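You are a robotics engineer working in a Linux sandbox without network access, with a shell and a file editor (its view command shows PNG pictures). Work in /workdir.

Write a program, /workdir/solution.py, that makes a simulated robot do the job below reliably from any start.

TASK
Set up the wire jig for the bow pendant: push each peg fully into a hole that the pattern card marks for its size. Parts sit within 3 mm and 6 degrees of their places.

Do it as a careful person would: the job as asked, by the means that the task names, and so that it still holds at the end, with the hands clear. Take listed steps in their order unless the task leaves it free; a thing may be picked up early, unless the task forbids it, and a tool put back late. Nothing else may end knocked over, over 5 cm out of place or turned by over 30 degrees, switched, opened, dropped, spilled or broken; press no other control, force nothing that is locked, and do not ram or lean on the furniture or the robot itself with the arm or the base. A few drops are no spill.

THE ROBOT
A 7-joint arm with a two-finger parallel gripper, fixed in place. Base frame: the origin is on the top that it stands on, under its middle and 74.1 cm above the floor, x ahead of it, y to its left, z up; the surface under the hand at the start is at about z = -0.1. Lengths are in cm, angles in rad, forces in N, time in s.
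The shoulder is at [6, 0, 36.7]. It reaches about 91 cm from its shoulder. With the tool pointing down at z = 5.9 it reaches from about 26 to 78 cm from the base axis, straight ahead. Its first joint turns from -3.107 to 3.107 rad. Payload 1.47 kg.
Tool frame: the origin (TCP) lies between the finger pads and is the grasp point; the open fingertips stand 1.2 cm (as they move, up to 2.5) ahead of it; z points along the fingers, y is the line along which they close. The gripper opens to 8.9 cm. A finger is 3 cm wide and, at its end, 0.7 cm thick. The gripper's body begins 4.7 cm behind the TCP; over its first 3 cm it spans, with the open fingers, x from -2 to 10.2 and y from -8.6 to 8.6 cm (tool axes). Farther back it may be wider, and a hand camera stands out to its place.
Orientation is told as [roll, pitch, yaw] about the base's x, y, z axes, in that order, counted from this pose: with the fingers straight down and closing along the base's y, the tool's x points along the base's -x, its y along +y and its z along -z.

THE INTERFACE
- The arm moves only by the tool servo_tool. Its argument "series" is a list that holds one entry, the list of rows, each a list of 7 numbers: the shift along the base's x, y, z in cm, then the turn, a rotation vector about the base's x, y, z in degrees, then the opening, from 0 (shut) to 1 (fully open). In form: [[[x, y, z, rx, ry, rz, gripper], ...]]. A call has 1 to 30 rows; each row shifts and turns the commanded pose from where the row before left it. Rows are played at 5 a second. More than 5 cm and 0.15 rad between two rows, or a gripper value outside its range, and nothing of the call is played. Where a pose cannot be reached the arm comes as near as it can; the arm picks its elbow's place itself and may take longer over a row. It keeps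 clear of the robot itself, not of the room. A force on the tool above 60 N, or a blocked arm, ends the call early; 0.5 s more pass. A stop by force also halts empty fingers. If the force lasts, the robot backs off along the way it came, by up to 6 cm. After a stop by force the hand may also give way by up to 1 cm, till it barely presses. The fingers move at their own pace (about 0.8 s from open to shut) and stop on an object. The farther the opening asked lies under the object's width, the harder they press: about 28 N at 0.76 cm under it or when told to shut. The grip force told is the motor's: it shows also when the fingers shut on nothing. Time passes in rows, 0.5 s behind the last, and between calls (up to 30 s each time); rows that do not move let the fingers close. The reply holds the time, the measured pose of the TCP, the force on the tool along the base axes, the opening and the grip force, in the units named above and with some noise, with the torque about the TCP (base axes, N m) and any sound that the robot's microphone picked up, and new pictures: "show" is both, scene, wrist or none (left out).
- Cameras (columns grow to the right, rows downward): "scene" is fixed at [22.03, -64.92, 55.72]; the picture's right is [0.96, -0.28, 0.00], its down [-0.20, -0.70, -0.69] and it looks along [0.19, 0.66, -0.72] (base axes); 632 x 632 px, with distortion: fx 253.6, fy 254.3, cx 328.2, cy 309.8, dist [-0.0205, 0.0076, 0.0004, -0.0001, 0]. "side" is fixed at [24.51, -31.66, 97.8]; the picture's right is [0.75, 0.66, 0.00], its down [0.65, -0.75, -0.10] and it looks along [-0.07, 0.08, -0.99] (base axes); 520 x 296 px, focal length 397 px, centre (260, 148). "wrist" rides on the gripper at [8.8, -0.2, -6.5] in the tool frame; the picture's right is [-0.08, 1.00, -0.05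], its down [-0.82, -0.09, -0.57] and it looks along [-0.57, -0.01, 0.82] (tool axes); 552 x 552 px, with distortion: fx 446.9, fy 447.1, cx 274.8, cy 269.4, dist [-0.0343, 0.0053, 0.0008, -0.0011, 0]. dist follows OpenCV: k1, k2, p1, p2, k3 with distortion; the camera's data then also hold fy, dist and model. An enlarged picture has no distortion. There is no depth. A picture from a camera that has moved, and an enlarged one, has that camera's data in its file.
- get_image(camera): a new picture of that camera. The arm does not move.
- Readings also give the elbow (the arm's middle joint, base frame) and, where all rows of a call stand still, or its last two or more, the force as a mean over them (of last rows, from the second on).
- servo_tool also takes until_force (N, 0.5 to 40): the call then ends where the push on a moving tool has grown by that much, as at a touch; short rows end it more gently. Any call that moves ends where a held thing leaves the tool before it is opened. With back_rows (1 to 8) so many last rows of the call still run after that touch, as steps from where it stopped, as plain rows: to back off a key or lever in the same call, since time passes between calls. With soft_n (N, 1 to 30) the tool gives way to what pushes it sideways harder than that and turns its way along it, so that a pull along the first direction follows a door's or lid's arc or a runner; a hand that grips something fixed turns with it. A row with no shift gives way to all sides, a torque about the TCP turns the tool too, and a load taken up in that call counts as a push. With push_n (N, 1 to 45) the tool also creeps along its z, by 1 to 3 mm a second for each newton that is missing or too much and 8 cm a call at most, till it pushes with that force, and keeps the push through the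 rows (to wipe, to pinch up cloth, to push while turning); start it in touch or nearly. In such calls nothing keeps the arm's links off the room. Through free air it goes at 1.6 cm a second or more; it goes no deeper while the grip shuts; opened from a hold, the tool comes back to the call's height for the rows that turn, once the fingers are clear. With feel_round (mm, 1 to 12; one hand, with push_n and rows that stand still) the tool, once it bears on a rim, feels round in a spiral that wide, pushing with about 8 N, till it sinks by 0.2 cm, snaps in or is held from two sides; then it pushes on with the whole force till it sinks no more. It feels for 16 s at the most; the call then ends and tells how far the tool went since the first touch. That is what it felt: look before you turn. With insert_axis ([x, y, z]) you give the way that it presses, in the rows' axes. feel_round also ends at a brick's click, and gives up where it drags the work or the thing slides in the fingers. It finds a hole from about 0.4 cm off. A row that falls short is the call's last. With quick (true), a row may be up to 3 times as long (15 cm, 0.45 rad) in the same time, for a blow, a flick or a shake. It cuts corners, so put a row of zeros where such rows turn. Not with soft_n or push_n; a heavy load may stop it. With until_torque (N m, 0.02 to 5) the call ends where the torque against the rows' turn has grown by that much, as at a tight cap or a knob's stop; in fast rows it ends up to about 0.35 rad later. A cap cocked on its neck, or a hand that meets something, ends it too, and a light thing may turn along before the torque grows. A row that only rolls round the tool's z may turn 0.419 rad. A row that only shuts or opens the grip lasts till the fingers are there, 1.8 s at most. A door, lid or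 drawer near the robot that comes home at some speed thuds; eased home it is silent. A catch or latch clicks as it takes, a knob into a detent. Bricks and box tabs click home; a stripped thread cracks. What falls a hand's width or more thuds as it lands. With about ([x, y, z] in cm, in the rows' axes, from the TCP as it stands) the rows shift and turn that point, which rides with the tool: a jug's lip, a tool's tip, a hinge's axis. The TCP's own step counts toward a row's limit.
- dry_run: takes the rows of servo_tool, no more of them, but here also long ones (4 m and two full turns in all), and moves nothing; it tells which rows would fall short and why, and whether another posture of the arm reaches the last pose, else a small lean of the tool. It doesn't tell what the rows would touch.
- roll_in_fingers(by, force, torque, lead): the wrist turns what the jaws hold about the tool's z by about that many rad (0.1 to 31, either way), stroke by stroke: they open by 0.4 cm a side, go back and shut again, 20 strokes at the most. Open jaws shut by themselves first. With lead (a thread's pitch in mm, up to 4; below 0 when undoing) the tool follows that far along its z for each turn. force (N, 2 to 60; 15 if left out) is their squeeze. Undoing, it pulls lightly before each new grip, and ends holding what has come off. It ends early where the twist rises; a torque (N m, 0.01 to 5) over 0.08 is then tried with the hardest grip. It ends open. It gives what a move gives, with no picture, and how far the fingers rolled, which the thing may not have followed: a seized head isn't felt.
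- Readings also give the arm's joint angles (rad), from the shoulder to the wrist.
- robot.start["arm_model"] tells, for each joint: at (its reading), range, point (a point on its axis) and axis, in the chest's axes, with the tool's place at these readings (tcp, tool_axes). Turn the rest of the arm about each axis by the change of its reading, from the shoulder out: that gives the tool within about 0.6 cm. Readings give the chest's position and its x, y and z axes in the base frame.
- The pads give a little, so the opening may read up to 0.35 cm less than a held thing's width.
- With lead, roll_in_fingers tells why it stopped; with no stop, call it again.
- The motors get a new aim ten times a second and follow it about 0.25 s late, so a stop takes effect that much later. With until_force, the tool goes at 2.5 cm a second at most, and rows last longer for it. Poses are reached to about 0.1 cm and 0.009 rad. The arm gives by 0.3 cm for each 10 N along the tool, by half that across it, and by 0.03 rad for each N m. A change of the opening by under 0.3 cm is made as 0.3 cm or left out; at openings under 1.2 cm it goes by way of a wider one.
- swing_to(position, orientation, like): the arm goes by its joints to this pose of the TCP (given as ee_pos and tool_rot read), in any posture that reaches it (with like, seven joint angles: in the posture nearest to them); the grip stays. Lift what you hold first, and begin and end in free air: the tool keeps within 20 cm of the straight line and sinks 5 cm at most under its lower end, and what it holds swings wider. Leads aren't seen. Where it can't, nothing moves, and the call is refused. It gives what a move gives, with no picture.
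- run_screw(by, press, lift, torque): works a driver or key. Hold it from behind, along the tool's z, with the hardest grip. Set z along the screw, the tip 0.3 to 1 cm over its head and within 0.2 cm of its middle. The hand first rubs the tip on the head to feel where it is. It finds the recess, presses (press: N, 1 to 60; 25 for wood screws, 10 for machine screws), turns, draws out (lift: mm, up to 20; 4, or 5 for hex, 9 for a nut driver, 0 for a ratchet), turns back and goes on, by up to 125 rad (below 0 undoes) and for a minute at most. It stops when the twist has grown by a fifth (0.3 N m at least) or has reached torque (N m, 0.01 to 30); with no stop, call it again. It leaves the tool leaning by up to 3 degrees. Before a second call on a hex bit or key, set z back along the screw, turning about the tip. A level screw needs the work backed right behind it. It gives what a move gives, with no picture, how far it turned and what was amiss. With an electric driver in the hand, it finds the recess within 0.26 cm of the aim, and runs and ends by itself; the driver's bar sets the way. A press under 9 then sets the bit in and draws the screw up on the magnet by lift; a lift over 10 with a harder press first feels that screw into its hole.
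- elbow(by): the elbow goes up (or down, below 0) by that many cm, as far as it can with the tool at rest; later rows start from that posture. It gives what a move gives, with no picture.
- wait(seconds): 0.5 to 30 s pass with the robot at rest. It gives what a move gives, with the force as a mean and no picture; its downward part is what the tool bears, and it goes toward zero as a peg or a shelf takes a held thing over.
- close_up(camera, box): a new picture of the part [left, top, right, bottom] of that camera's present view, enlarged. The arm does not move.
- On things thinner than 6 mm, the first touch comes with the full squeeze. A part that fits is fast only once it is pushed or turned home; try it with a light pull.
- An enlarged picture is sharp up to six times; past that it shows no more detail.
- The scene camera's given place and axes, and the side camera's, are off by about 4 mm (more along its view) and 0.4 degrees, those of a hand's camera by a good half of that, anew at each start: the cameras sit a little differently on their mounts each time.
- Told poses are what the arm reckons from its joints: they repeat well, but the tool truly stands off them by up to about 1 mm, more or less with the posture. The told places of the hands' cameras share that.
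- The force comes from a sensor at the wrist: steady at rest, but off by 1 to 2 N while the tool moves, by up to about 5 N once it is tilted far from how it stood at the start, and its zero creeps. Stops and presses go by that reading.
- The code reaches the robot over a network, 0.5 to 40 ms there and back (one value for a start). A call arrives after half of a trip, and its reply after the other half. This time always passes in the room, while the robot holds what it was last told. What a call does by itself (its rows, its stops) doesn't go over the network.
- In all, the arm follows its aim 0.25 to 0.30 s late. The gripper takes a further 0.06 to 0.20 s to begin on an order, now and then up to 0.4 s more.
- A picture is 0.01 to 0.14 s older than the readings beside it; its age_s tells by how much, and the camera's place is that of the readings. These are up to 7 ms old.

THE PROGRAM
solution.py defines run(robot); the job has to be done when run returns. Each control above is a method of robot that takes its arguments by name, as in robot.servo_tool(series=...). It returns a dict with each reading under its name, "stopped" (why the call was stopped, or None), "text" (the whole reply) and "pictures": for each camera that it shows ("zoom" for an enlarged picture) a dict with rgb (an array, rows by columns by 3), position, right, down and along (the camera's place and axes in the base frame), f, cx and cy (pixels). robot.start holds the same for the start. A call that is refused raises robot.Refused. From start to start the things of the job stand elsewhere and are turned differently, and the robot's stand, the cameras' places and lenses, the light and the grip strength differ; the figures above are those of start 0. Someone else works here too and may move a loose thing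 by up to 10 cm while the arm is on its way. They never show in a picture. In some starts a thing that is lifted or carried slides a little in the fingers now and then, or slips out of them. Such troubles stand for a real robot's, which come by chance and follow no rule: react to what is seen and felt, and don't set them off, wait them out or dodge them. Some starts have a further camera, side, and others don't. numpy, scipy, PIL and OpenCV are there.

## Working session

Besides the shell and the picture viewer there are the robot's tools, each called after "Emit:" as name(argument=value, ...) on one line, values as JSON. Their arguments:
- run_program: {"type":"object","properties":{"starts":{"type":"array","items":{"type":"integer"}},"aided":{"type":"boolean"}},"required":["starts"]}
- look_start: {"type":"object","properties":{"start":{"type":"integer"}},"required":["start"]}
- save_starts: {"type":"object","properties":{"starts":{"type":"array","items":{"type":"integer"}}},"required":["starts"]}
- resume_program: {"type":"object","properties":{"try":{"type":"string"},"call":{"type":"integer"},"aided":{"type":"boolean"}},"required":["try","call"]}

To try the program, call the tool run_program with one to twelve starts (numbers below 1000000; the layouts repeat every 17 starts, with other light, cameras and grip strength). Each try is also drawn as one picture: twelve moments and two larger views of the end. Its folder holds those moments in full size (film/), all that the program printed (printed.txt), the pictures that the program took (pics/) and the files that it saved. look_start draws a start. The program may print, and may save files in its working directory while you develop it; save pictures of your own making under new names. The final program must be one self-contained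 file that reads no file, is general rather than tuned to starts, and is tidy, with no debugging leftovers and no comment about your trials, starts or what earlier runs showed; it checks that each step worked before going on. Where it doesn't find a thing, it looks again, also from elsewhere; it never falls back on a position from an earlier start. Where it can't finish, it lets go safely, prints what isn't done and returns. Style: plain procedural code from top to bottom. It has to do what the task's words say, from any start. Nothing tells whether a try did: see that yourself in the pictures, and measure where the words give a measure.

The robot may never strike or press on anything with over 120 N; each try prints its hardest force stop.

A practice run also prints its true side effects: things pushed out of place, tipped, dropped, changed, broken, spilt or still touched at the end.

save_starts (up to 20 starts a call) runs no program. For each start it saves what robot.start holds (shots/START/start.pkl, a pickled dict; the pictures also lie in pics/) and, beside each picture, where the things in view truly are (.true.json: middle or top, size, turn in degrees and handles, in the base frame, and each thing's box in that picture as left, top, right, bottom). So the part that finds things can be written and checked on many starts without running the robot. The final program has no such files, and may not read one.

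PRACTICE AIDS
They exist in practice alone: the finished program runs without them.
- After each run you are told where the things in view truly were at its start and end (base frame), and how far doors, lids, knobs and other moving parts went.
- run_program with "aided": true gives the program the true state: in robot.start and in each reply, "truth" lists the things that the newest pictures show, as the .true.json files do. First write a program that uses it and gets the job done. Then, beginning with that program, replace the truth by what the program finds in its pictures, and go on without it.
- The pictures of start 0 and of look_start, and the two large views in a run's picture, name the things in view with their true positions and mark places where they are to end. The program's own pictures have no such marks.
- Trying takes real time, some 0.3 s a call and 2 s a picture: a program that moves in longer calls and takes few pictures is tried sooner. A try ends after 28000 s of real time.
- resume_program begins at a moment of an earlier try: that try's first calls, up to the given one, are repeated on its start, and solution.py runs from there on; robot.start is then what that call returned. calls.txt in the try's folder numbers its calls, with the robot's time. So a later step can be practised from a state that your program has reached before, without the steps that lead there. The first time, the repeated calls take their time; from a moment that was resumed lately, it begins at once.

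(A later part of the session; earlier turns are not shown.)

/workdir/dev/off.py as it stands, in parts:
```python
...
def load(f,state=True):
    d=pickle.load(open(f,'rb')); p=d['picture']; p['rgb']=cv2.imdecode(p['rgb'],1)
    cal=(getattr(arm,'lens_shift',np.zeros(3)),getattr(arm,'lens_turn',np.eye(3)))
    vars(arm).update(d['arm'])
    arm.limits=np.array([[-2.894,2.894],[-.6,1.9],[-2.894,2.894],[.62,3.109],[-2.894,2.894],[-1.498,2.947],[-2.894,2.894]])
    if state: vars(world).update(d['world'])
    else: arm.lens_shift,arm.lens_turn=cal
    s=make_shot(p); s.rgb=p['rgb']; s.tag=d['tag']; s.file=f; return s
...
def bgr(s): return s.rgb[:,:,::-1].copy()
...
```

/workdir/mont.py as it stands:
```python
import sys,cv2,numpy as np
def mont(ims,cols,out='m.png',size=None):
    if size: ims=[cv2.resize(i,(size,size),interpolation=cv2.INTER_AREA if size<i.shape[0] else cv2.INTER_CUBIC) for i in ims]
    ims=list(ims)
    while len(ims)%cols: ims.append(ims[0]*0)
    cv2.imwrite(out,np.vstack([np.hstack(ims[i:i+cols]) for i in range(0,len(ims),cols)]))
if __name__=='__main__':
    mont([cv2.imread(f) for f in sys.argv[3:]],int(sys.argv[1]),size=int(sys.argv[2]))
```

```bash
cd /workdir; sed 's/  */ /g' $(ls -d runs/*|tail -1)/log.txt | head -120 | cut -c1-170
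```

```text
[9] calibrated 4 0.39 [ 0.31 0.18 -0.42] [-0.03 0.26 -0.41] [ 29.62 -13.7 1.53] 0.97
[9] STOP stopped in row 18: the force on the tool changed by as much as was asked; the commanded pose now lies on the row's line, as far along as the tool got
[9] felt True 1.49 1.53 [-0.2 -0.3 0. ]
[9] calibrated 4 0.4 [ 0.31 0.17 -0.35] [ 0. 0.26 -0.42] [ 29.62 -13.7 1.49] 0.97
[10] plate 45 45 0.21 [0. 0. 0.]
[12] plate 135 135 0.41 [-0. 0.01 0. ]
[12] survey placed 0 0
[24] box [27.81 6.86 0.79] [18.97 9.39 1.75] 0.38 0.81 4.3
[24] box [ 29.55 -35.12 0.76] [19. 9.4 1.75] 0.38 0.82 4.2
[24] box [32.44 21.29 0.75] [19.08 9.44 1.76] 0.16 0.31 3.5
[24] box [46.66 9.94 0.58] [18.43 9.12 1.7 ] 0.15 0.32 3.2
[24] box [31.58 25.37 1.25] [9.22 9.22 2.77] 0.28 0.77 2.9
[24] boxes [array([27.81, 6.86, 0.79]), array([ 29.55, -35.12, 0.76]), array([31.58, 25.37, 1.25])]
[24] loose 0 [ 19.62 -38.57 1.74] [-0. 0. 1.] 0.69 4.16
[24] loose 0 [ 40.5 -38.07 1.75] [-0. 0. 1.] 0.71 3.0
[24] loose 0 [20.89 8.9 2.61] [ 0. -0. 1.] 0.64 2.7
[24] loose 1 [ 26.29 -41.68 1.74] [0. 0. 1.] 0.63 4.0
[24] loose 1 [26.43 13.08 1.74] [0. 0. 1.] 0.62 4.53
[24] loose 1 [ 38.89 -40.76 1.74] [0. 0. 1.] 0.68 3.0
[24] loose 2 [32.91 14.39 0.97] [-0.09 1. 0. ] 0.74 3.89
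[24] loose 0 [23.47 -0.86 0.56] [ 0.04 -1. 0. ] 0.61 5.47
[24] loose 0 [ 31.75 -41.32 1.75] [0. 0. 1.] 0.69 4.0
[24] loose 1 [39.83 2.78 0.68] [1. 0.03 0. ] 0.63 3.81
[24] loose 0 [22.27 12.41 1.78] [0. 0. 1.] 0.68 3.34
[29] posture off [-0.11 -0.02 -0.07 1.9 -0.02 1.26 2.71] [ 0.35 -0.03 -0.52 1.9 -0.03 1.26 2.72]
[34] box [ 29.55 -35.12 0.76] [19.02 9.41 1.76] 0.38 0.81 5.7
[34] box [27.78 6.83 0.79] [19.03 9.42 1.76] 0.37 0.8 4.6
[34] box [32.3 21.46 0.7 ] [19.47 9.64 1.8 ] 0.17 0.28 4.6
[34] box [-1. 50.41 1.05] [19.19 9.5 1.77] 0.16 0.44 1.0
[34] box [ 5.69 50.55 1.05] [18.42 9.11 1.7 ] 0.16 0.33 1.3
[34] box [30.6 29.77 1.33] [19.14 9.47 1.77] 0.16 0.26 4.2
[34] box [46.66 9.94 0.58] [18.43 9.12 1.7 ] 0.15 0.32 3.2
[34] box [31.58 25.39 1.27] [9.22 9.22 2.77] 0.3 0.72 4.3
[34] box [26.46 50.17 1.44] [7.85 7.85 2.35] 0.18 0.46 2.1
[34] box [34.73 49.9 1.37] [8.7 8.7 2.61] 0.17 0.29 2.1
[34] box [19.56 50.64 1.27] [9.43 9.43 2.83] 0.16 0.35 1.9
[34] box [23.19 50.27 1.51] [8.78 8.78 2.63] 0.16 0.31 2.1
[34] boxes [array([ 29.55, -35.12, 0.76]), array([27.78, 6.83, 0.79]), array([31.58, 25.39, 1.27])]
[34] loose 1 [ 26.26 -41.68 1.74] [0. 0. 1.] 0.65 6.0
[34] loose 0 [ 19.57 -38.56 1.74] [-0. 0. 1.] 0.64 6.45
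[34] loose 0 [20.79 8.94 2.62] [0. 0. 1.] 0.55 2.79
[34] loose 1 [26.43 13.08 1.74] [0. 0. 1.] 0.62 4.55
[34] loose 1 [ 38.89 -40.76 1.74] [0. 0. 1.] 0.68 3.0
[34] loose 0 [ 40.5 -38.07 1.75] [-0. 0. 1.] 0.71 3.0
[34] loose 2 [32.91 14.39 0.97] [-0.09 1. 0. ] 0.74 3.89
[34] loose 0 [23.47 -0.86 0.56] [ 0.04 -1. 0. ] 0.62 5.8
[34] loose 1 [39.83 2.78 0.68] [1. 0.03 0. ] 0.63 3.81
[34] loose 0 [22.22 12.47 1.78] [0. 0. 1.] 0.67 3.33
[34] loose 2 [ 14.52 -32.12 1.03] [-0.99 0.13 0. ] 0.72 5.0
[34] loose 0 [ 31.72 -41.32 1.75] [0. 0. 1.] 0.66 4.71
[34] PICK 2 [ 14.52 -32.12 1.03] [-0.99 0.13 0. ] cost 3.64 seat [-0.6 -0. 2.7] [-0.56 -0. -0.83] [-1.99 0.48 0.1 2.49 1.15 1. -2.75]
[35] glimpse 0.85 0.83 [0.02 0.02 0.02] err [-0.05 0.02 0.03] tilt 90/91
[35] down [ 0.07 -0.02 -0.02] err [-0.03 0.04 0.03] tilt 90/91
[35] width 2.12 2.14 [-1.28 -1.01 -0.88]
[36] held 0.76 moved [ 0.01 -0.08 0.01] 0.0
[36] over B8 err [-0.05 -0.13 -0. ] tilt 0/2 [-1.08 0.13 0.16 2.77 1.58 0.52 0.44]
[36] plate 28 30 0.59 [-0.07 -0.08 0. ]
[36] STOP stopped in row 18: the force on the tool changed by as much as was asked; the commanded pose now lies on the row's line, as far along as the tool got
[36] probe B8 [ 0.02 -0.01 0.74] 0.7661541092365212 [-0.4 0. 0. ]
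[36] STOP stopped in row 17: the force on the tool changed by as much as was asked; the commanded pose now lies on the row's line, as far along as the tool got
[36] press B8 14 True [ 0.05 0.02 -0.06] [-0.8 0. 1.8]
[36] PICK 2 [ 14.52 -32.12 1.03] [-0.99 0.13 0. ] cost 3.56 seat [-0.6 -0. 2.7] [-0.56 -0. -0.83] [-1.99 0.48 0.1 2.49 1.15 1. -2.75]
[37] glimpse 0.02 0.88 [-0.06 0. -0.06] err [-4.65 6.32 -0.27] tilt 90/0
[37] GONE
[38] plate 39 41 0.24 [-0. -0. 0.]
[40] plate 119 126 0.33 [-0.02 0.01 0. ]
[40] survey placed 1 1
[52] box [ 29.59 -35.15 0.74] [18.97 9.39 1.75] 0.38 0.81 4.0
[52] box [27.84 6.87 0.81] [18.98 9.39 1.75] 0.36 0.81 3.7
[52] box [32.55 21.47 0.72] [19.43 9.61 1.79] 0.16 0.4 2.8
[52] box [46.6 9.8 0.43] [18.25 9.03 1.68] 0.16 0.36 2.4
[52] box [31.58 25.35 1.28] [9.22 9.22 2.77] 0.24 0.82 1.8
[52] boxes [array([ 29.59, -35.15, 0.74]), array([27.84, 6.87, 0.81]), array([31.58, 25.35, 1.28])]
[52] loose 0 [20.88 8.84 2.64] [0. 0. 1.] 0.62 2.56
[52] loose 1 [26.43 13.09 1.76] [0. 0. 1.] 0.63 4.69
[52] loose 1 [ 26.31 -41.71 1.74] [ 0. -0. 1.] 0.66 5.77
[52] loose 0 [22.24 12.42 1.78] [0. 0. 1.] 0.68 3.36
[52] loose 2 [32.96 14.4 1. ] [-0.09 1. 0. ] 0.8 3.66
[52] loose 0 [ 40.47 -38.07 1.75] [0. 0. 1.] 0.7 4.0
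[52] loose 0 [23.5 -0.84 0.56] [ 0.04 -1. 0. ] 0.62 3.51
[52] loose 0 [ 19.57 -38.59 1.74] [0. 0. 1.] 0.68 2.91
[52] loose 0 [ 31.72 -41.31 1.75] [0. 0. 1.] 0.7 4.0
[52] loose 1 [39.83 2.8 0.66] [1. 0.04 0. ] 0.64 2.61
[52] loose 1 [ 38.85 -40.76 1.74] [ 0. -0. 1.] 0.61 3.0
[52] PICK 0 [23.5 -0.84 0.56] [ 0.04 -1. 0. ] cost 5.35 seat [0.6 0. 2.2] [ 1. -0. 0.] [-0.18 0.19 0.26 2.76 2.89 -0.2 -1.29]
[53] glimpse 0.65 0.87 [0. 0. 0.15] err [ 0.09 -0.01 0.06] tilt 90/90
[53] down [-0.08 0.02 0.03] err [ 0.11 -0.03 0.06] tilt 90/90
[53] width 1.15 1.16 [-0.31 -0.15 -0.08]
[53] no insertion False True
[53] set down 69 False [ 13.53 -21.52 0.52] [-0.5 -0.86 0. ] 1.42 0.49
[53] STOP stopped in row 9: the force on the tool changed by as much as was asked; the commanded pose now lies on the row's line, as far along as the tool got
[56] loose 0 [ 13.53 -21.45 0.79] [-0.45 -0.81 -0.36] 0.55 3.0
[56] PICK 0 [ 13.53 -21.45 0.79] [-0.45 -0.81 -0.36] cost 5.4 seat [ 0. -0. 2.2] [ 1. -0. 0.09] [-1.34 0.06 0.02 2.88 0.45 0.45 0.32]
[57] glimpse 0.75 1.0 [ 0.04 -0.06 -0.31] err [-0.07 0.01 0.45] tilt 111/90
[57] down [-0.02 -0.02 0.01] err [-0.01 0.02 0.04] tilt 90/90
[57] width 1.15 1.16 [ 0.16 -0.16 0. ]
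[57] no insertion False True
[57] set down 64 False [ 5.48 -25.43 0.52] [-0.87 -0.5 0. ] 1.29 0.46
[57] STOP stopped in row 10: the force on the tool changed by as much as was asked; the commanded pose now lies on the row's line, as far along as the tool got
[60] loose 0 [ 5.68 -25.55 0.96] [-0.74 -0.53 0.42] 0.57 3.0
[60] PICK 0 [ 5.68 -25.55 0.96] [-0.74 -0.53 0.42] cost 0.84 seat [-1. 0. 2.3] [ 0.76 -0. -0.65] [-1.73 0.13 0.02 2.78 0.45 0.47 0.38]
[61] glimpse 0.04 1.0 [-0.08 0.08 0.08] err [ 5.5 -7.22 0.28] tilt 65/90
[61] GONE
[62] plate 38 42 0.2 [-0. 0. 0.]
[64] plate 113 126 0.3 [-0.01 0. 0. ]
[64] survey placed 1 1
[76] box [ 29.59 -35.14 0.73] [19.01 9.41 1.75] 0.39 0.82 4.3
[76] box [27.82 6.85 0.76] [18.96 9.38 1.75] 0.37 0.81 4.3
[76] box [32.18 21.17 0.73] [18.84 9.33 1.74] 0.16 0.42 3.4
[76] box [30.59 29.26 1.18] [18.38 9.09 1.7 ] 0.15 0.38 1.8
[76] box [31.58 25.35 1.23] [9.25 9.25 2.78] 0.27 0.81 2.0
[76] boxes [array([ 29.59, -35.14, 0.73]), array([27.82, 6.85, 0.76]), array([31.58, 25.35, 1.23])]
[76] loose 1 [26.45 13.05 1.7 ] [0. 0. 1.] 0.68 5.0
[76] loose 1 [ 26.3 -41.71 1.74] [0. 0. 1.] 0.68 4.79
[76] loose 0 [ 40.42 -38.11 1.74] [0. 0. 1.] 0.76 2.0
[76] loose 0 [ 19.57 -38.6 1.74] [0. 0. 1.] 0.68 2.7
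[76] loose 0 [20.95 9.11 2.67] [-0.06 -0.23 0.97] 0.64 2.82
[76] loose 2 [32.92 14.39 0.97] [-0.09 1. 0. ] 0.74 4.68
[76] loose 0 [ 31.71 -41.31 1.75] [0. 0. 1.] 0.72 3.78
[76] loose 0 [22.27 12.41 1.71] [0. 0. 1.] 0.68 3.66
```

```bash
cd /workdir && cat > lg.sh <<'E'
#!/bin/sh
# usage: lg.sh rundir [pattern to drop]
sed 's/  */ /g; s/\[ /[/g; s/ \]/]/g; s/\(\.[0-9][0-9]\)[0-9]*/\1/g' $1/log.txt | grep -Ev "box|loose|as was asked| plate [0-9]${2:+|$2}"
E
chmod +x lg.sh; ./lg.sh runs/009_start0 "glimpse| down \[|width" | sed -n '22,150p' | cut -c1-125
```

```text
[64] survey placed 1 1
[81] posture off [-0.17 0.01 -0.02 1.85 -0. 1.27 2.56] [0.24 0.02 -0.44 1.85 0.01 1.28 2.55]
[89] PICK 0 [0.28 -18.33 1.26] [-0.64 -0.53 0.56] cost 1.05 seat [0. -0. 2.3] [-0.21 0. -0.98] [-2.62 0.97 0.56 2.02 2.89 -1.
[91] held 0.0 moved [0. 0. 0.] 0.0
[91] over E6 err [-0.43 -0.1 0.23] tilt 0/31 [-1.8 0.32 1. 2.62 2.81 -0.26 -0.78]
[91] probe E6 [-0.08 -0.02 0.1] 0.87 [0.9 0. 0.7]
[92] held 0.0 moved [0. 0. 0.] 0.0
[92] on plate [-0.11 -0.03 0.09] err [-0.5 -0.12 0.2] tilt 0/36
[92] probe E6 [-0.16 -0.04 0.16] 0.87 [1.1 -0.3 0.4]
[93] held 0.0 moved [0. 0. 0.] 0.0
[93] on plate [-0.16 -0.04 0.14] err [-0.58 -0.2 0.3] tilt 0/40
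[93] probe E6 [-0.16 -0.02 0.13] 0.87 [1.4 -0.1 0.3]
[93] probe E6 [-0.15 0.01 0.31] 0.87 [1.4 1.3 1.1]
[93] probe E6 [-0.03 -0. 0.91] 0.87 [-0.6 -0.3 -0.1]
[93] press E6 14 True [0. -0.02 -0.86] [-1.2 -0.2 2.4]
[96] survey placed 1 1
[108] PICK 0 [25.97 -15.32 2.1] [0.96 0.27 0.] cost 5.18 seat [0. 0. 2.1] [-1. 0. 0.] [-0.88 0.3 0.3 2.5 2.89 -0.36 -0.64]
[109] no insertion False True
[109] set down 77 False [17.48 -25.58 0.52] [-0.87 -0.5 -0.] 1.26 0.46
[112] PICK 0 [17.44 -25.67 0.56] [-0.87 -0.49 0.] cost 3.19 seat [-0.8 -0. 2.7] [-0.5 0. -0.87] [-2.52 1.39 0.89 1.85 2.89 -1
[113] REFUSED it found no way there; nothing moved [-1.6 0.02 0.56 2.46 1.31 0.15 1.95] [-2.09 0.62 1.05 2.15 2.15 -0.57 1.79
[113] no insertion True False
[113] set down 73 True [13.39 -33.54 1.78] [0. 0. 1.] 1.08 0.14
[113] REFUSED it found no way there; nothing moved [-1.93 0.39 0.6 2.34 1.71 -0.02 1.07] [-2.14 0.54 1.09 2.08 2.38 -0.62 1.5
[115] posture off [-1.24 0.02 0.01 2.73 0.21 0.57 -2.73] [-0.92 0.02 -0.3 2.72 0.23 0.57 -2.74]
[116] PICK 0 [17.47 -25.65 0.58] [-0.87 -0.49 -0.] cost 3.05 seat [-0.6 0. 2.9] [-0.56 -0. -0.83] [-2.51 1.32 0.88 1.9 2.89 -
[117] REFUSED it found no way there; nothing moved [-1.62 0.02 0.58 2.49 1.37 0.14 1.9] [-2.1 0.61 1.07 2.16 2.16 -0.58 1.78]
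[117] no insertion True False
[117] set down 73 True [13.39 -33.54 1.78] [0. -0. 1.] 1.3 0.14
[117] REFUSED it found no way there; nothing moved [-1.81 0.55 0.71 2.13 1.4 0.02 1.14] [-2.1 0.61 1.07 2.16 2.16 -0.58 1.78]
[120] PICK 0 [17.43 -25.67 0.56] [-0.85 -0.52 0.] cost 3.24 seat [-0.8 0. 2.7] [-0.5 -0. -0.87] [-2.49 1.4 0.89 1.82 2.89 -1.
[121] REFUSED it found no way there; nothing moved [-1.59 0.07 0.6 2.46 1.27 0.13 2.] [-2.08 0.71 1.13 2.14 2.07 -0.59 1.87]
[121] no insertion True False
[121] set down 74 True [13.39 -33.54 1.78] [0. -0. 1.] 1.11 0.14
[121] REFUSED it found no way there; nothing moved [-1.92 0.44 0.64 2.34 1.66 -0.03 1.12] [-2.12 0.63 1.17 2.08 2.29 -0.64 1.
[124] PICK 0 [17.42 -25.71 0.72] [-0.81 -0.54 -0.25] cost 5.19 seat [0. 0. 2.3] [0.98 -0. 0.18] [-1.29 0.09 0.15 2.89 0.31 0.
[125] no insertion False True
[125] set down 74 False [9.48 -25.49 0.52] [-0.87 -0.5 -0.] 1.45 0.58
[128] PICK 0 [9.46 -25.41 0.97] [-0.65 -0.42 -0.63] cost 5.74 seat [0.2 0. 2.3] [0.99 0. 0.13] [-1.77 0.24 0.04 2.65 0.6 0.75
[129] no insertion False True
[129] set down 67 False [13.39 -33.54 0.52] [-0.87 -0.5 0.] 1.59 0.78
[132] PICK 0 [13.14 -33.64 0.59] [-0.87 -0.49 -0.] cost 3.19 seat [-0.6 0. 2.8] [-0.62 0. -0.79] [-1.85 0.61 0.06 2.16 0.66 1
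[133] STOP stopped in row 5: the held thing left the tool; the commanded pose is now the measured one
[133] LOST 0.32
[136] survey placed 0 0
[148] press B8 14 True [-0.06 -0.06 -0.09] [-0.3 0.3 1.6]
[151] PICK 1 [39.82 2.8 0.68] [1. 0.04 0.] cost 5.89 seat [-0. -0. 2.3] [-1. -0. -0.] [-0.02 0.21 0.09 2.68 0.51 0.27 2.68]
[152] no insertion False True
[152] set down 67 False [13.52 -21.55 0.71] [-0.86 -0.5 -0.] 1.76 0.47
[152] STOP the held thing left the tool; the commanded pose is now the measured one
[152] SWING STOPPED the held thing left the tool; the commanded pose is now the measured one
[152] LOST 0.79
[155] survey placed 1 1
[180] PICK 2 [32.94 14.39 0.97] [-0.09 1. 0.] cost 5.1 seat [0. 0. 2.3] [-1. -0. 0.] [0.49 0.13 -0. 2.83 -0. 0.19 1.98]
[181] no insertion False True
[181] set down 104 False [13.53 -21.54 1.] [-0.87 -0.5 -0.] 1.85 0.38
[187] survey placed 1 1
[209] PICK 2 [13.46 -21.56 1.04] [-0.87 -0.5 0.] cost 2.26 seat [-0. -0. 2.7] [-0.67 0. -0.74] [-2.6 1.11 0.82 2.12 2.89 -0.8
[210] REFUSED it found no way there; nothing moved [-2.66 0.74 1.76 2.85 2.89 -0.15 -0.98] [-2.66 0.94 1.32 2.5 2.84 -0.5 0.0
[210] no insertion True False
[210] set down 98 True [2.06 26.61 1.78] [0. -0. 1.] inf inf
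[213] PICK 2 [13.43 -21.49 1.04] [-0.87 -0.49 0.] cost 2.25 seat [0. -0. 2.7] [-0.67 -0. -0.74] [-2.6 1.11 0.82 2.12 2.89 -0.
[214] REFUSED it found no way there; nothing moved [-2.66 0.74 1.75 2.85 2.89 -0.16 -0.98] [-2.65 0.94 1.31 2.49 2.85 -0.5 0.
[214] no insertion True False
[214] set down 98 True [2.06 26.61 1.78] [0. 0. 1.] inf inf
[220] survey placed 1 1
[242] PICK 2 [13.49 -21.42 1.04] [-0.87 -0.49 0.] cost 2.26 seat [0. -0. 2.7] [-0.67 0. -0.74] [-2.61 1.11 0.82 2.13 2.89 -0.
[243] REFUSED it found no way there; nothing moved [-2.66 0.72 1.78 2.85 2.89 -0.15 -0.95] [-2.65 0.94 1.33 2.49 2.84 -0.51 0
[243] no insertion True False
[243] set down 100 True [2.09 30.57 1.78] [0. 0. 1.] inf inf
[246] PICK 2 [13.71 -21.3 1.4] [-0.73 -0.4 0.55] cost 0.82 seat [1. 0. 2.2] [-0.65 0. -0.76] [-2.26 0.51 0.78 2.48 2.89 -0.42
[248] held 0.53 moved [0.1 -0.07 0.09] -5.32
[248] over B2 err [0.19 -0.13 0.07] tilt 5/36 [-0.48 0.38 0.03 2.36 0.24 1.08 0.15]
[248] probe B2 [0.03 -0.04 0.13] 0.87 [-1.6 0.3 1.3]
[249] held 0.56 moved [-0.02 -0.02 -0.02] -1.89
[249] on plate [0.14 -0.15 0.08] err [0.32 -0.26 0.2] tilt 1/43
[249] probe B2 [-0.08 -0.03 0.04] 0.87 [-1.5 0. 1.4]
[250] held 0.57 moved [0.01 0.03 0.01] 0.0
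[250] on plate [0.12 -0.12 0.08] err [0.41 -0.41 0.3] tilt 0/44
[250] probe B2 [-0.03 0.01 -0.03] 0.87 [-1.9 0. 1.4]
[250] probe B2 [0.02 0. -0.01] 0.87 [-1.5 0. 1.4]
[250] probe B2 [-0.1 0. -0.01] 0.87 [-2.1 0.1 1.3]
[250] probe B2 [0.01 0.08 -0.03] 0.87 [-1.7 0.1 1.3]
[250] probe B2 [0.01 -0.05 -0.01] 0.87 [-1.7 0.1 1.5]
[250] probe B2 [-0.06 0.06 -0.02] 0.87 [-1.8 0.1 1.3]
[250] probe B2 [-0.01 0.04 -0.01] 0.87 [-1.6 -0.2 1.7]
[250] INSERT FAILED
[250] set down 99 True [42.11 14.15 1.78] [0. 0. 1.] 1.31 0.1
[253] PICK 2 [42.26 13.34 1.42] [0.06 -0.7 0.71] cost 0.44 seat [-1. -0. 2.2] [0.71 -0. -0.71] [0.33 0.27 0. 2.56 -0. 0.31 1.
[254] no insertion True False
[254] set down 94 True [50.16 18.05 1.78] [0. 0. 1.] 1.26 0.12
[254] posture off [0.01 -0.03 0.26 2.69 -0.17 0.09 0.93] [0.3 -0.03 -0.05 2.69 -0.21 0.09 0.96]
[254] REFUSED it found no way there; nothing moved [-0.29 0.06 0.51 2.85 -0.38 -0.55 0.09] [0.3 -0.03 -0.05 2.69 -0.21 0.09 0
[257] PICK 2 [42.29 13.26 1.45] [0.06 -0.71 0.7] cost 0.43 seat [-1. -0. 2.2] [0.71 -0. -0.7] [0.33 0.27 0. 2.56 -0. 0.31 1.8
[258] no insertion True False
[258] set down 94 True [46.21 22.1 1.78] [-0. -0. 1.] 1.22 0.1
[261] PICK 2 [42.29 13.26 1.45] [0.06 -0.71 0.7] cost 0.46 seat [1. 0. 2.2] [-0.66 -0. -0.75] [0.28 0.27 0.03 2.57 0.21 0.29 
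[262] GONE
[265] survey placed 1 1
[277] PICK 1 [19.15 -23.25 0.75] [0.99 -0.13 0.] cost 5.25 seat [0. -0. 2.3] [-1. -0. 0.07] [-1.42 0.06 0.42 2.97 0.4 0.07 1.
[278] no insertion False True
[278] set down 60 False [9.49 -25.5 0.71] [-0.87 -0.5 0.] 1.24 0.43
[281] PICK 1 [9.56 -25.5 0.72] [-0.85 -0.52 0.] cost 2.75 seat [-0.6 0. 2.7] [-0.56 -0. -0.83] [-2.58 1.3 0.8 1.8 2.89 -1.12 
[282] REFUSED it found no way there; nothing moved [-1.7 0.01 0.49 2.5 1.46 0.19 1.33] [-2.21 0.6 0.92 2.16 2.19 -0.59 1.34]
[282] no insertion True False
[282] set down 55 True [9.36 -37.5 1.78] [-0. 0. 1.] 1.33 0.16
[285] PICK 1 [9.56 -25.5 0.72] [-0.85 -0.52 0.] cost 2.73 seat [-0.6 0. 2.7] [-0.56 -0. -0.83] [-2.58 1.3 0.8 1.8 2.89 -1.12 
[286] GONE
[289] survey placed 1 1
[314] PICK 1 [38.89 -40.71 1.75] [-0. -0. 1.] cost 0.3 seat [1. -0. 2.] [0. 0. -1.] [-0.9 0.59 -0. 1.99 -0. 0.57 -2.47]
[316] held 0.83 moved [-0.01 -0.03 -0.] -1.09
[316] over A5 err [0.01 -0.07 -0.06] tilt 1/0 [-0.5 0.1 0.02 2.79 -0. 0.26 -2.58]
[316] probe A5 [-0.02 0.05 0.87] 0.87 [-0.9 0.3 -0.2]
[316] press A5 14 True [0.01 0.01 -0.08] [-1.2 0.7 0.8]
[316] STOP stopped in row 3: the held thing left the tool; the commanded pose is now the measured one
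[316] PICK 0 [40.48 -38.08 1.75] [0. 0. 1.] cost 0.56 seat [1. 0. 2.] [0. 0. -1.] [-0.82 0.56 0. 2.03 -0. 0.54 2.32]
[318] held 0.0 moved [0. 0. 0.] 0.0
[318] over A7 err [0.03 -0.06 0.01] tilt 0/0 [-0.57 0.15 0.02 2.72 -0.02 0.27 2.34]
[318] probe A7 [0.02 0.01 0.34] 0.87 [-1.5 0.2 -0.3]
[319] held 0.0 moved [0. 0. 0.] 0.0
[319] on plate [-0.26 -0.07 0.36] err [-0.33 -0.04 0.4] tilt 0/0
[319] probe A7 [-0.08 0.04 -0.39] 0.77 [-1.1 0.2 0.3]
[320] held 0.0 moved [0. 0. 0.] 0.0
[320] on plate [0.27 0.07 -0.37] err [-0.08 -0.01 -0.] tilt 0/0
[320] probe A7 [-0.01 -0.02 0.34] 0.87 [-0.5 0.2 -1.7]
[320] probe A7 [0.08 -0.07 0.16] 0.87 [-1.6 0. -0.1]
[320] probe A7 [0.03 0.03 0.26] 0.87 [-0.8 -0.7 -4.1]
[320] probe A7 [-0.08 0.1 0.36] 0.87 [-0.7 -0.3 -1.6]
[320] probe A7 [-0.1 -0.05 0.2] 0.87 [-0.8 0.4 0.]
```

```bash
cd /workdir && ./lg.sh runs/009_start0 | grep -E "LOST|PICK|probe|press|held 0|GONE" | awk '{print $1,$2,$3,$4,$5,$6,$7,$8}' | sed -n '75,200p' | grep -v PICK | cut -c1-60 | paste - - | head -40; cat > t.py <<'E'
exec(open('dev/off.py').read())
def tr(i): return pickle.load(open(f'runs/009_start0/k/{i:03d}.pkl','rb'))['truth']
for i in (53,54,55,56,57,58,59,60,61,62,63,109,110,111,112):
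    print(i,[(t['centre'],t['yaw']) for t in tr(i) if t['name']=='small peg' and t['tilt']>10])
S=[load(f'runs/009_start0/k/{i:03d}.pkl') for i in (57,58,59,60,133,134,247,317)]
ims=[]
for s in S:
    im=bgr(s); im[cv2.morphologyEx(s.clear,cv2.MORPH_GRADIENT,np.ones((2,2)))>0]=(0,0,255); ims.append(im)
mont(ims,4,size=480)
E
python3 t.py
```

```text
[325] held 0.0 moved [0. 0. 0.] 0.0	[325] probe D9 [-0.03 -0. 0.38] 0.87 [-0.9
[326] held 0.0 moved [0. 0. 0.] 0.0	[326] probe D9 [-0.12 0.13 -0.16] 0.87 [-0.6
[327] held 0.0 moved [0. 0. 0.] 0.0	[327] probe D9 [0.02 -0.01 -0.04] 0.87 [-1.
[327] probe D9 [0.07 0. -0.16] 0.87 [-2.5	[327] probe D9 [0.07 0.05 -0.01] 0.87 [-1.8
[327] probe D9 [-0.03 0.08 0.06] 0.87 [-0.8	[327] probe D9 [-0.03 -0.07 -0.01] 0.87 [-0.4
[327] probe D9 [-0.05 -0.1 -0.17] 0.87 [-1.5	[327] probe D9 [0.04 -0.02 -0.23] 0.87 [-1.6
[335] GONE      	[362] held 0.77 moved [-0.01 -0.01 -0.01] -5.72
[362] probe D3 [-0.03 0.08 0.03] 0.87 [-1.3	[363] held 0.73 moved [0.01 -0.03 0.01] 0.97
[363] probe D3 [0.07 0.02 0.79] 0.87 [-1.9	[363] press D3 14 True [0. 0.03 -0.02]
[388] held 0.0 moved [0. 0. 0.] 0.0	[388] probe A3 [-0.07 0. 0.23] 0.87 [-0.7
[389] held 0.0 moved [0. 0. 0.] 0.0	[389] probe A3 [0.01 -0.06 -0.01] 0.87 [-0.7
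[390] held 0.0 moved [0. 0. 0.] 0.0	[390] probe A3 [-0.03 -0.06 -0.01] 0.87 [-0.8
[390] probe A3 [0.02 0.02 -0.07] 0.87 [-0.8	[390] probe A3 [0.04 0. -0.] 0.87 [-0.8
[390] probe A3 [-0.07 0.04 0.04] 0.87 [-0.3	[390] probe A3 [-0.03 0.04 -0.18] 0.87 [-0.7
[390] probe A3 [-0.04 0.04 -0.19] 0.87 [-0.3	[390] probe A3 [0. 0.01 -0.17] 0.87 [-0.6
[397] LOST 1.37     	
53 [([13.8, -21.1, 0.5], -30.0)]
54 [([13.8, -21.1, 0.5], -30.0)]
55 [([13.8, -21.1, 0.5], -30.0)]
56 [([13.8, -21.1, 0.5], -30.0)]
57 [([5.9, -25.2, 0.5], -60.0)]
58 [([5.9, -25.2, 0.5], -60.0)]
59 [([5.9, -25.2, 0.5], -60.0)]
60 [([0.5, -18.1, 0.5], 131.0)]
61 [([0.5, -18.1, 0.5], 131.0)]
62 [([0.5, -18.1, 0.5], 131.0)]
63 [([0.5, -18.1, 0.5], 131.0)]
109 [([17.8, -25.4, 0.5], 120.0)]
110 [([17.8, -25.4, 0.5], 120.0)]
111 [([17.8, -25.4, 0.5], 120.0)]
112 [([17.8, -25.4, 0.5], 120.0)]
```

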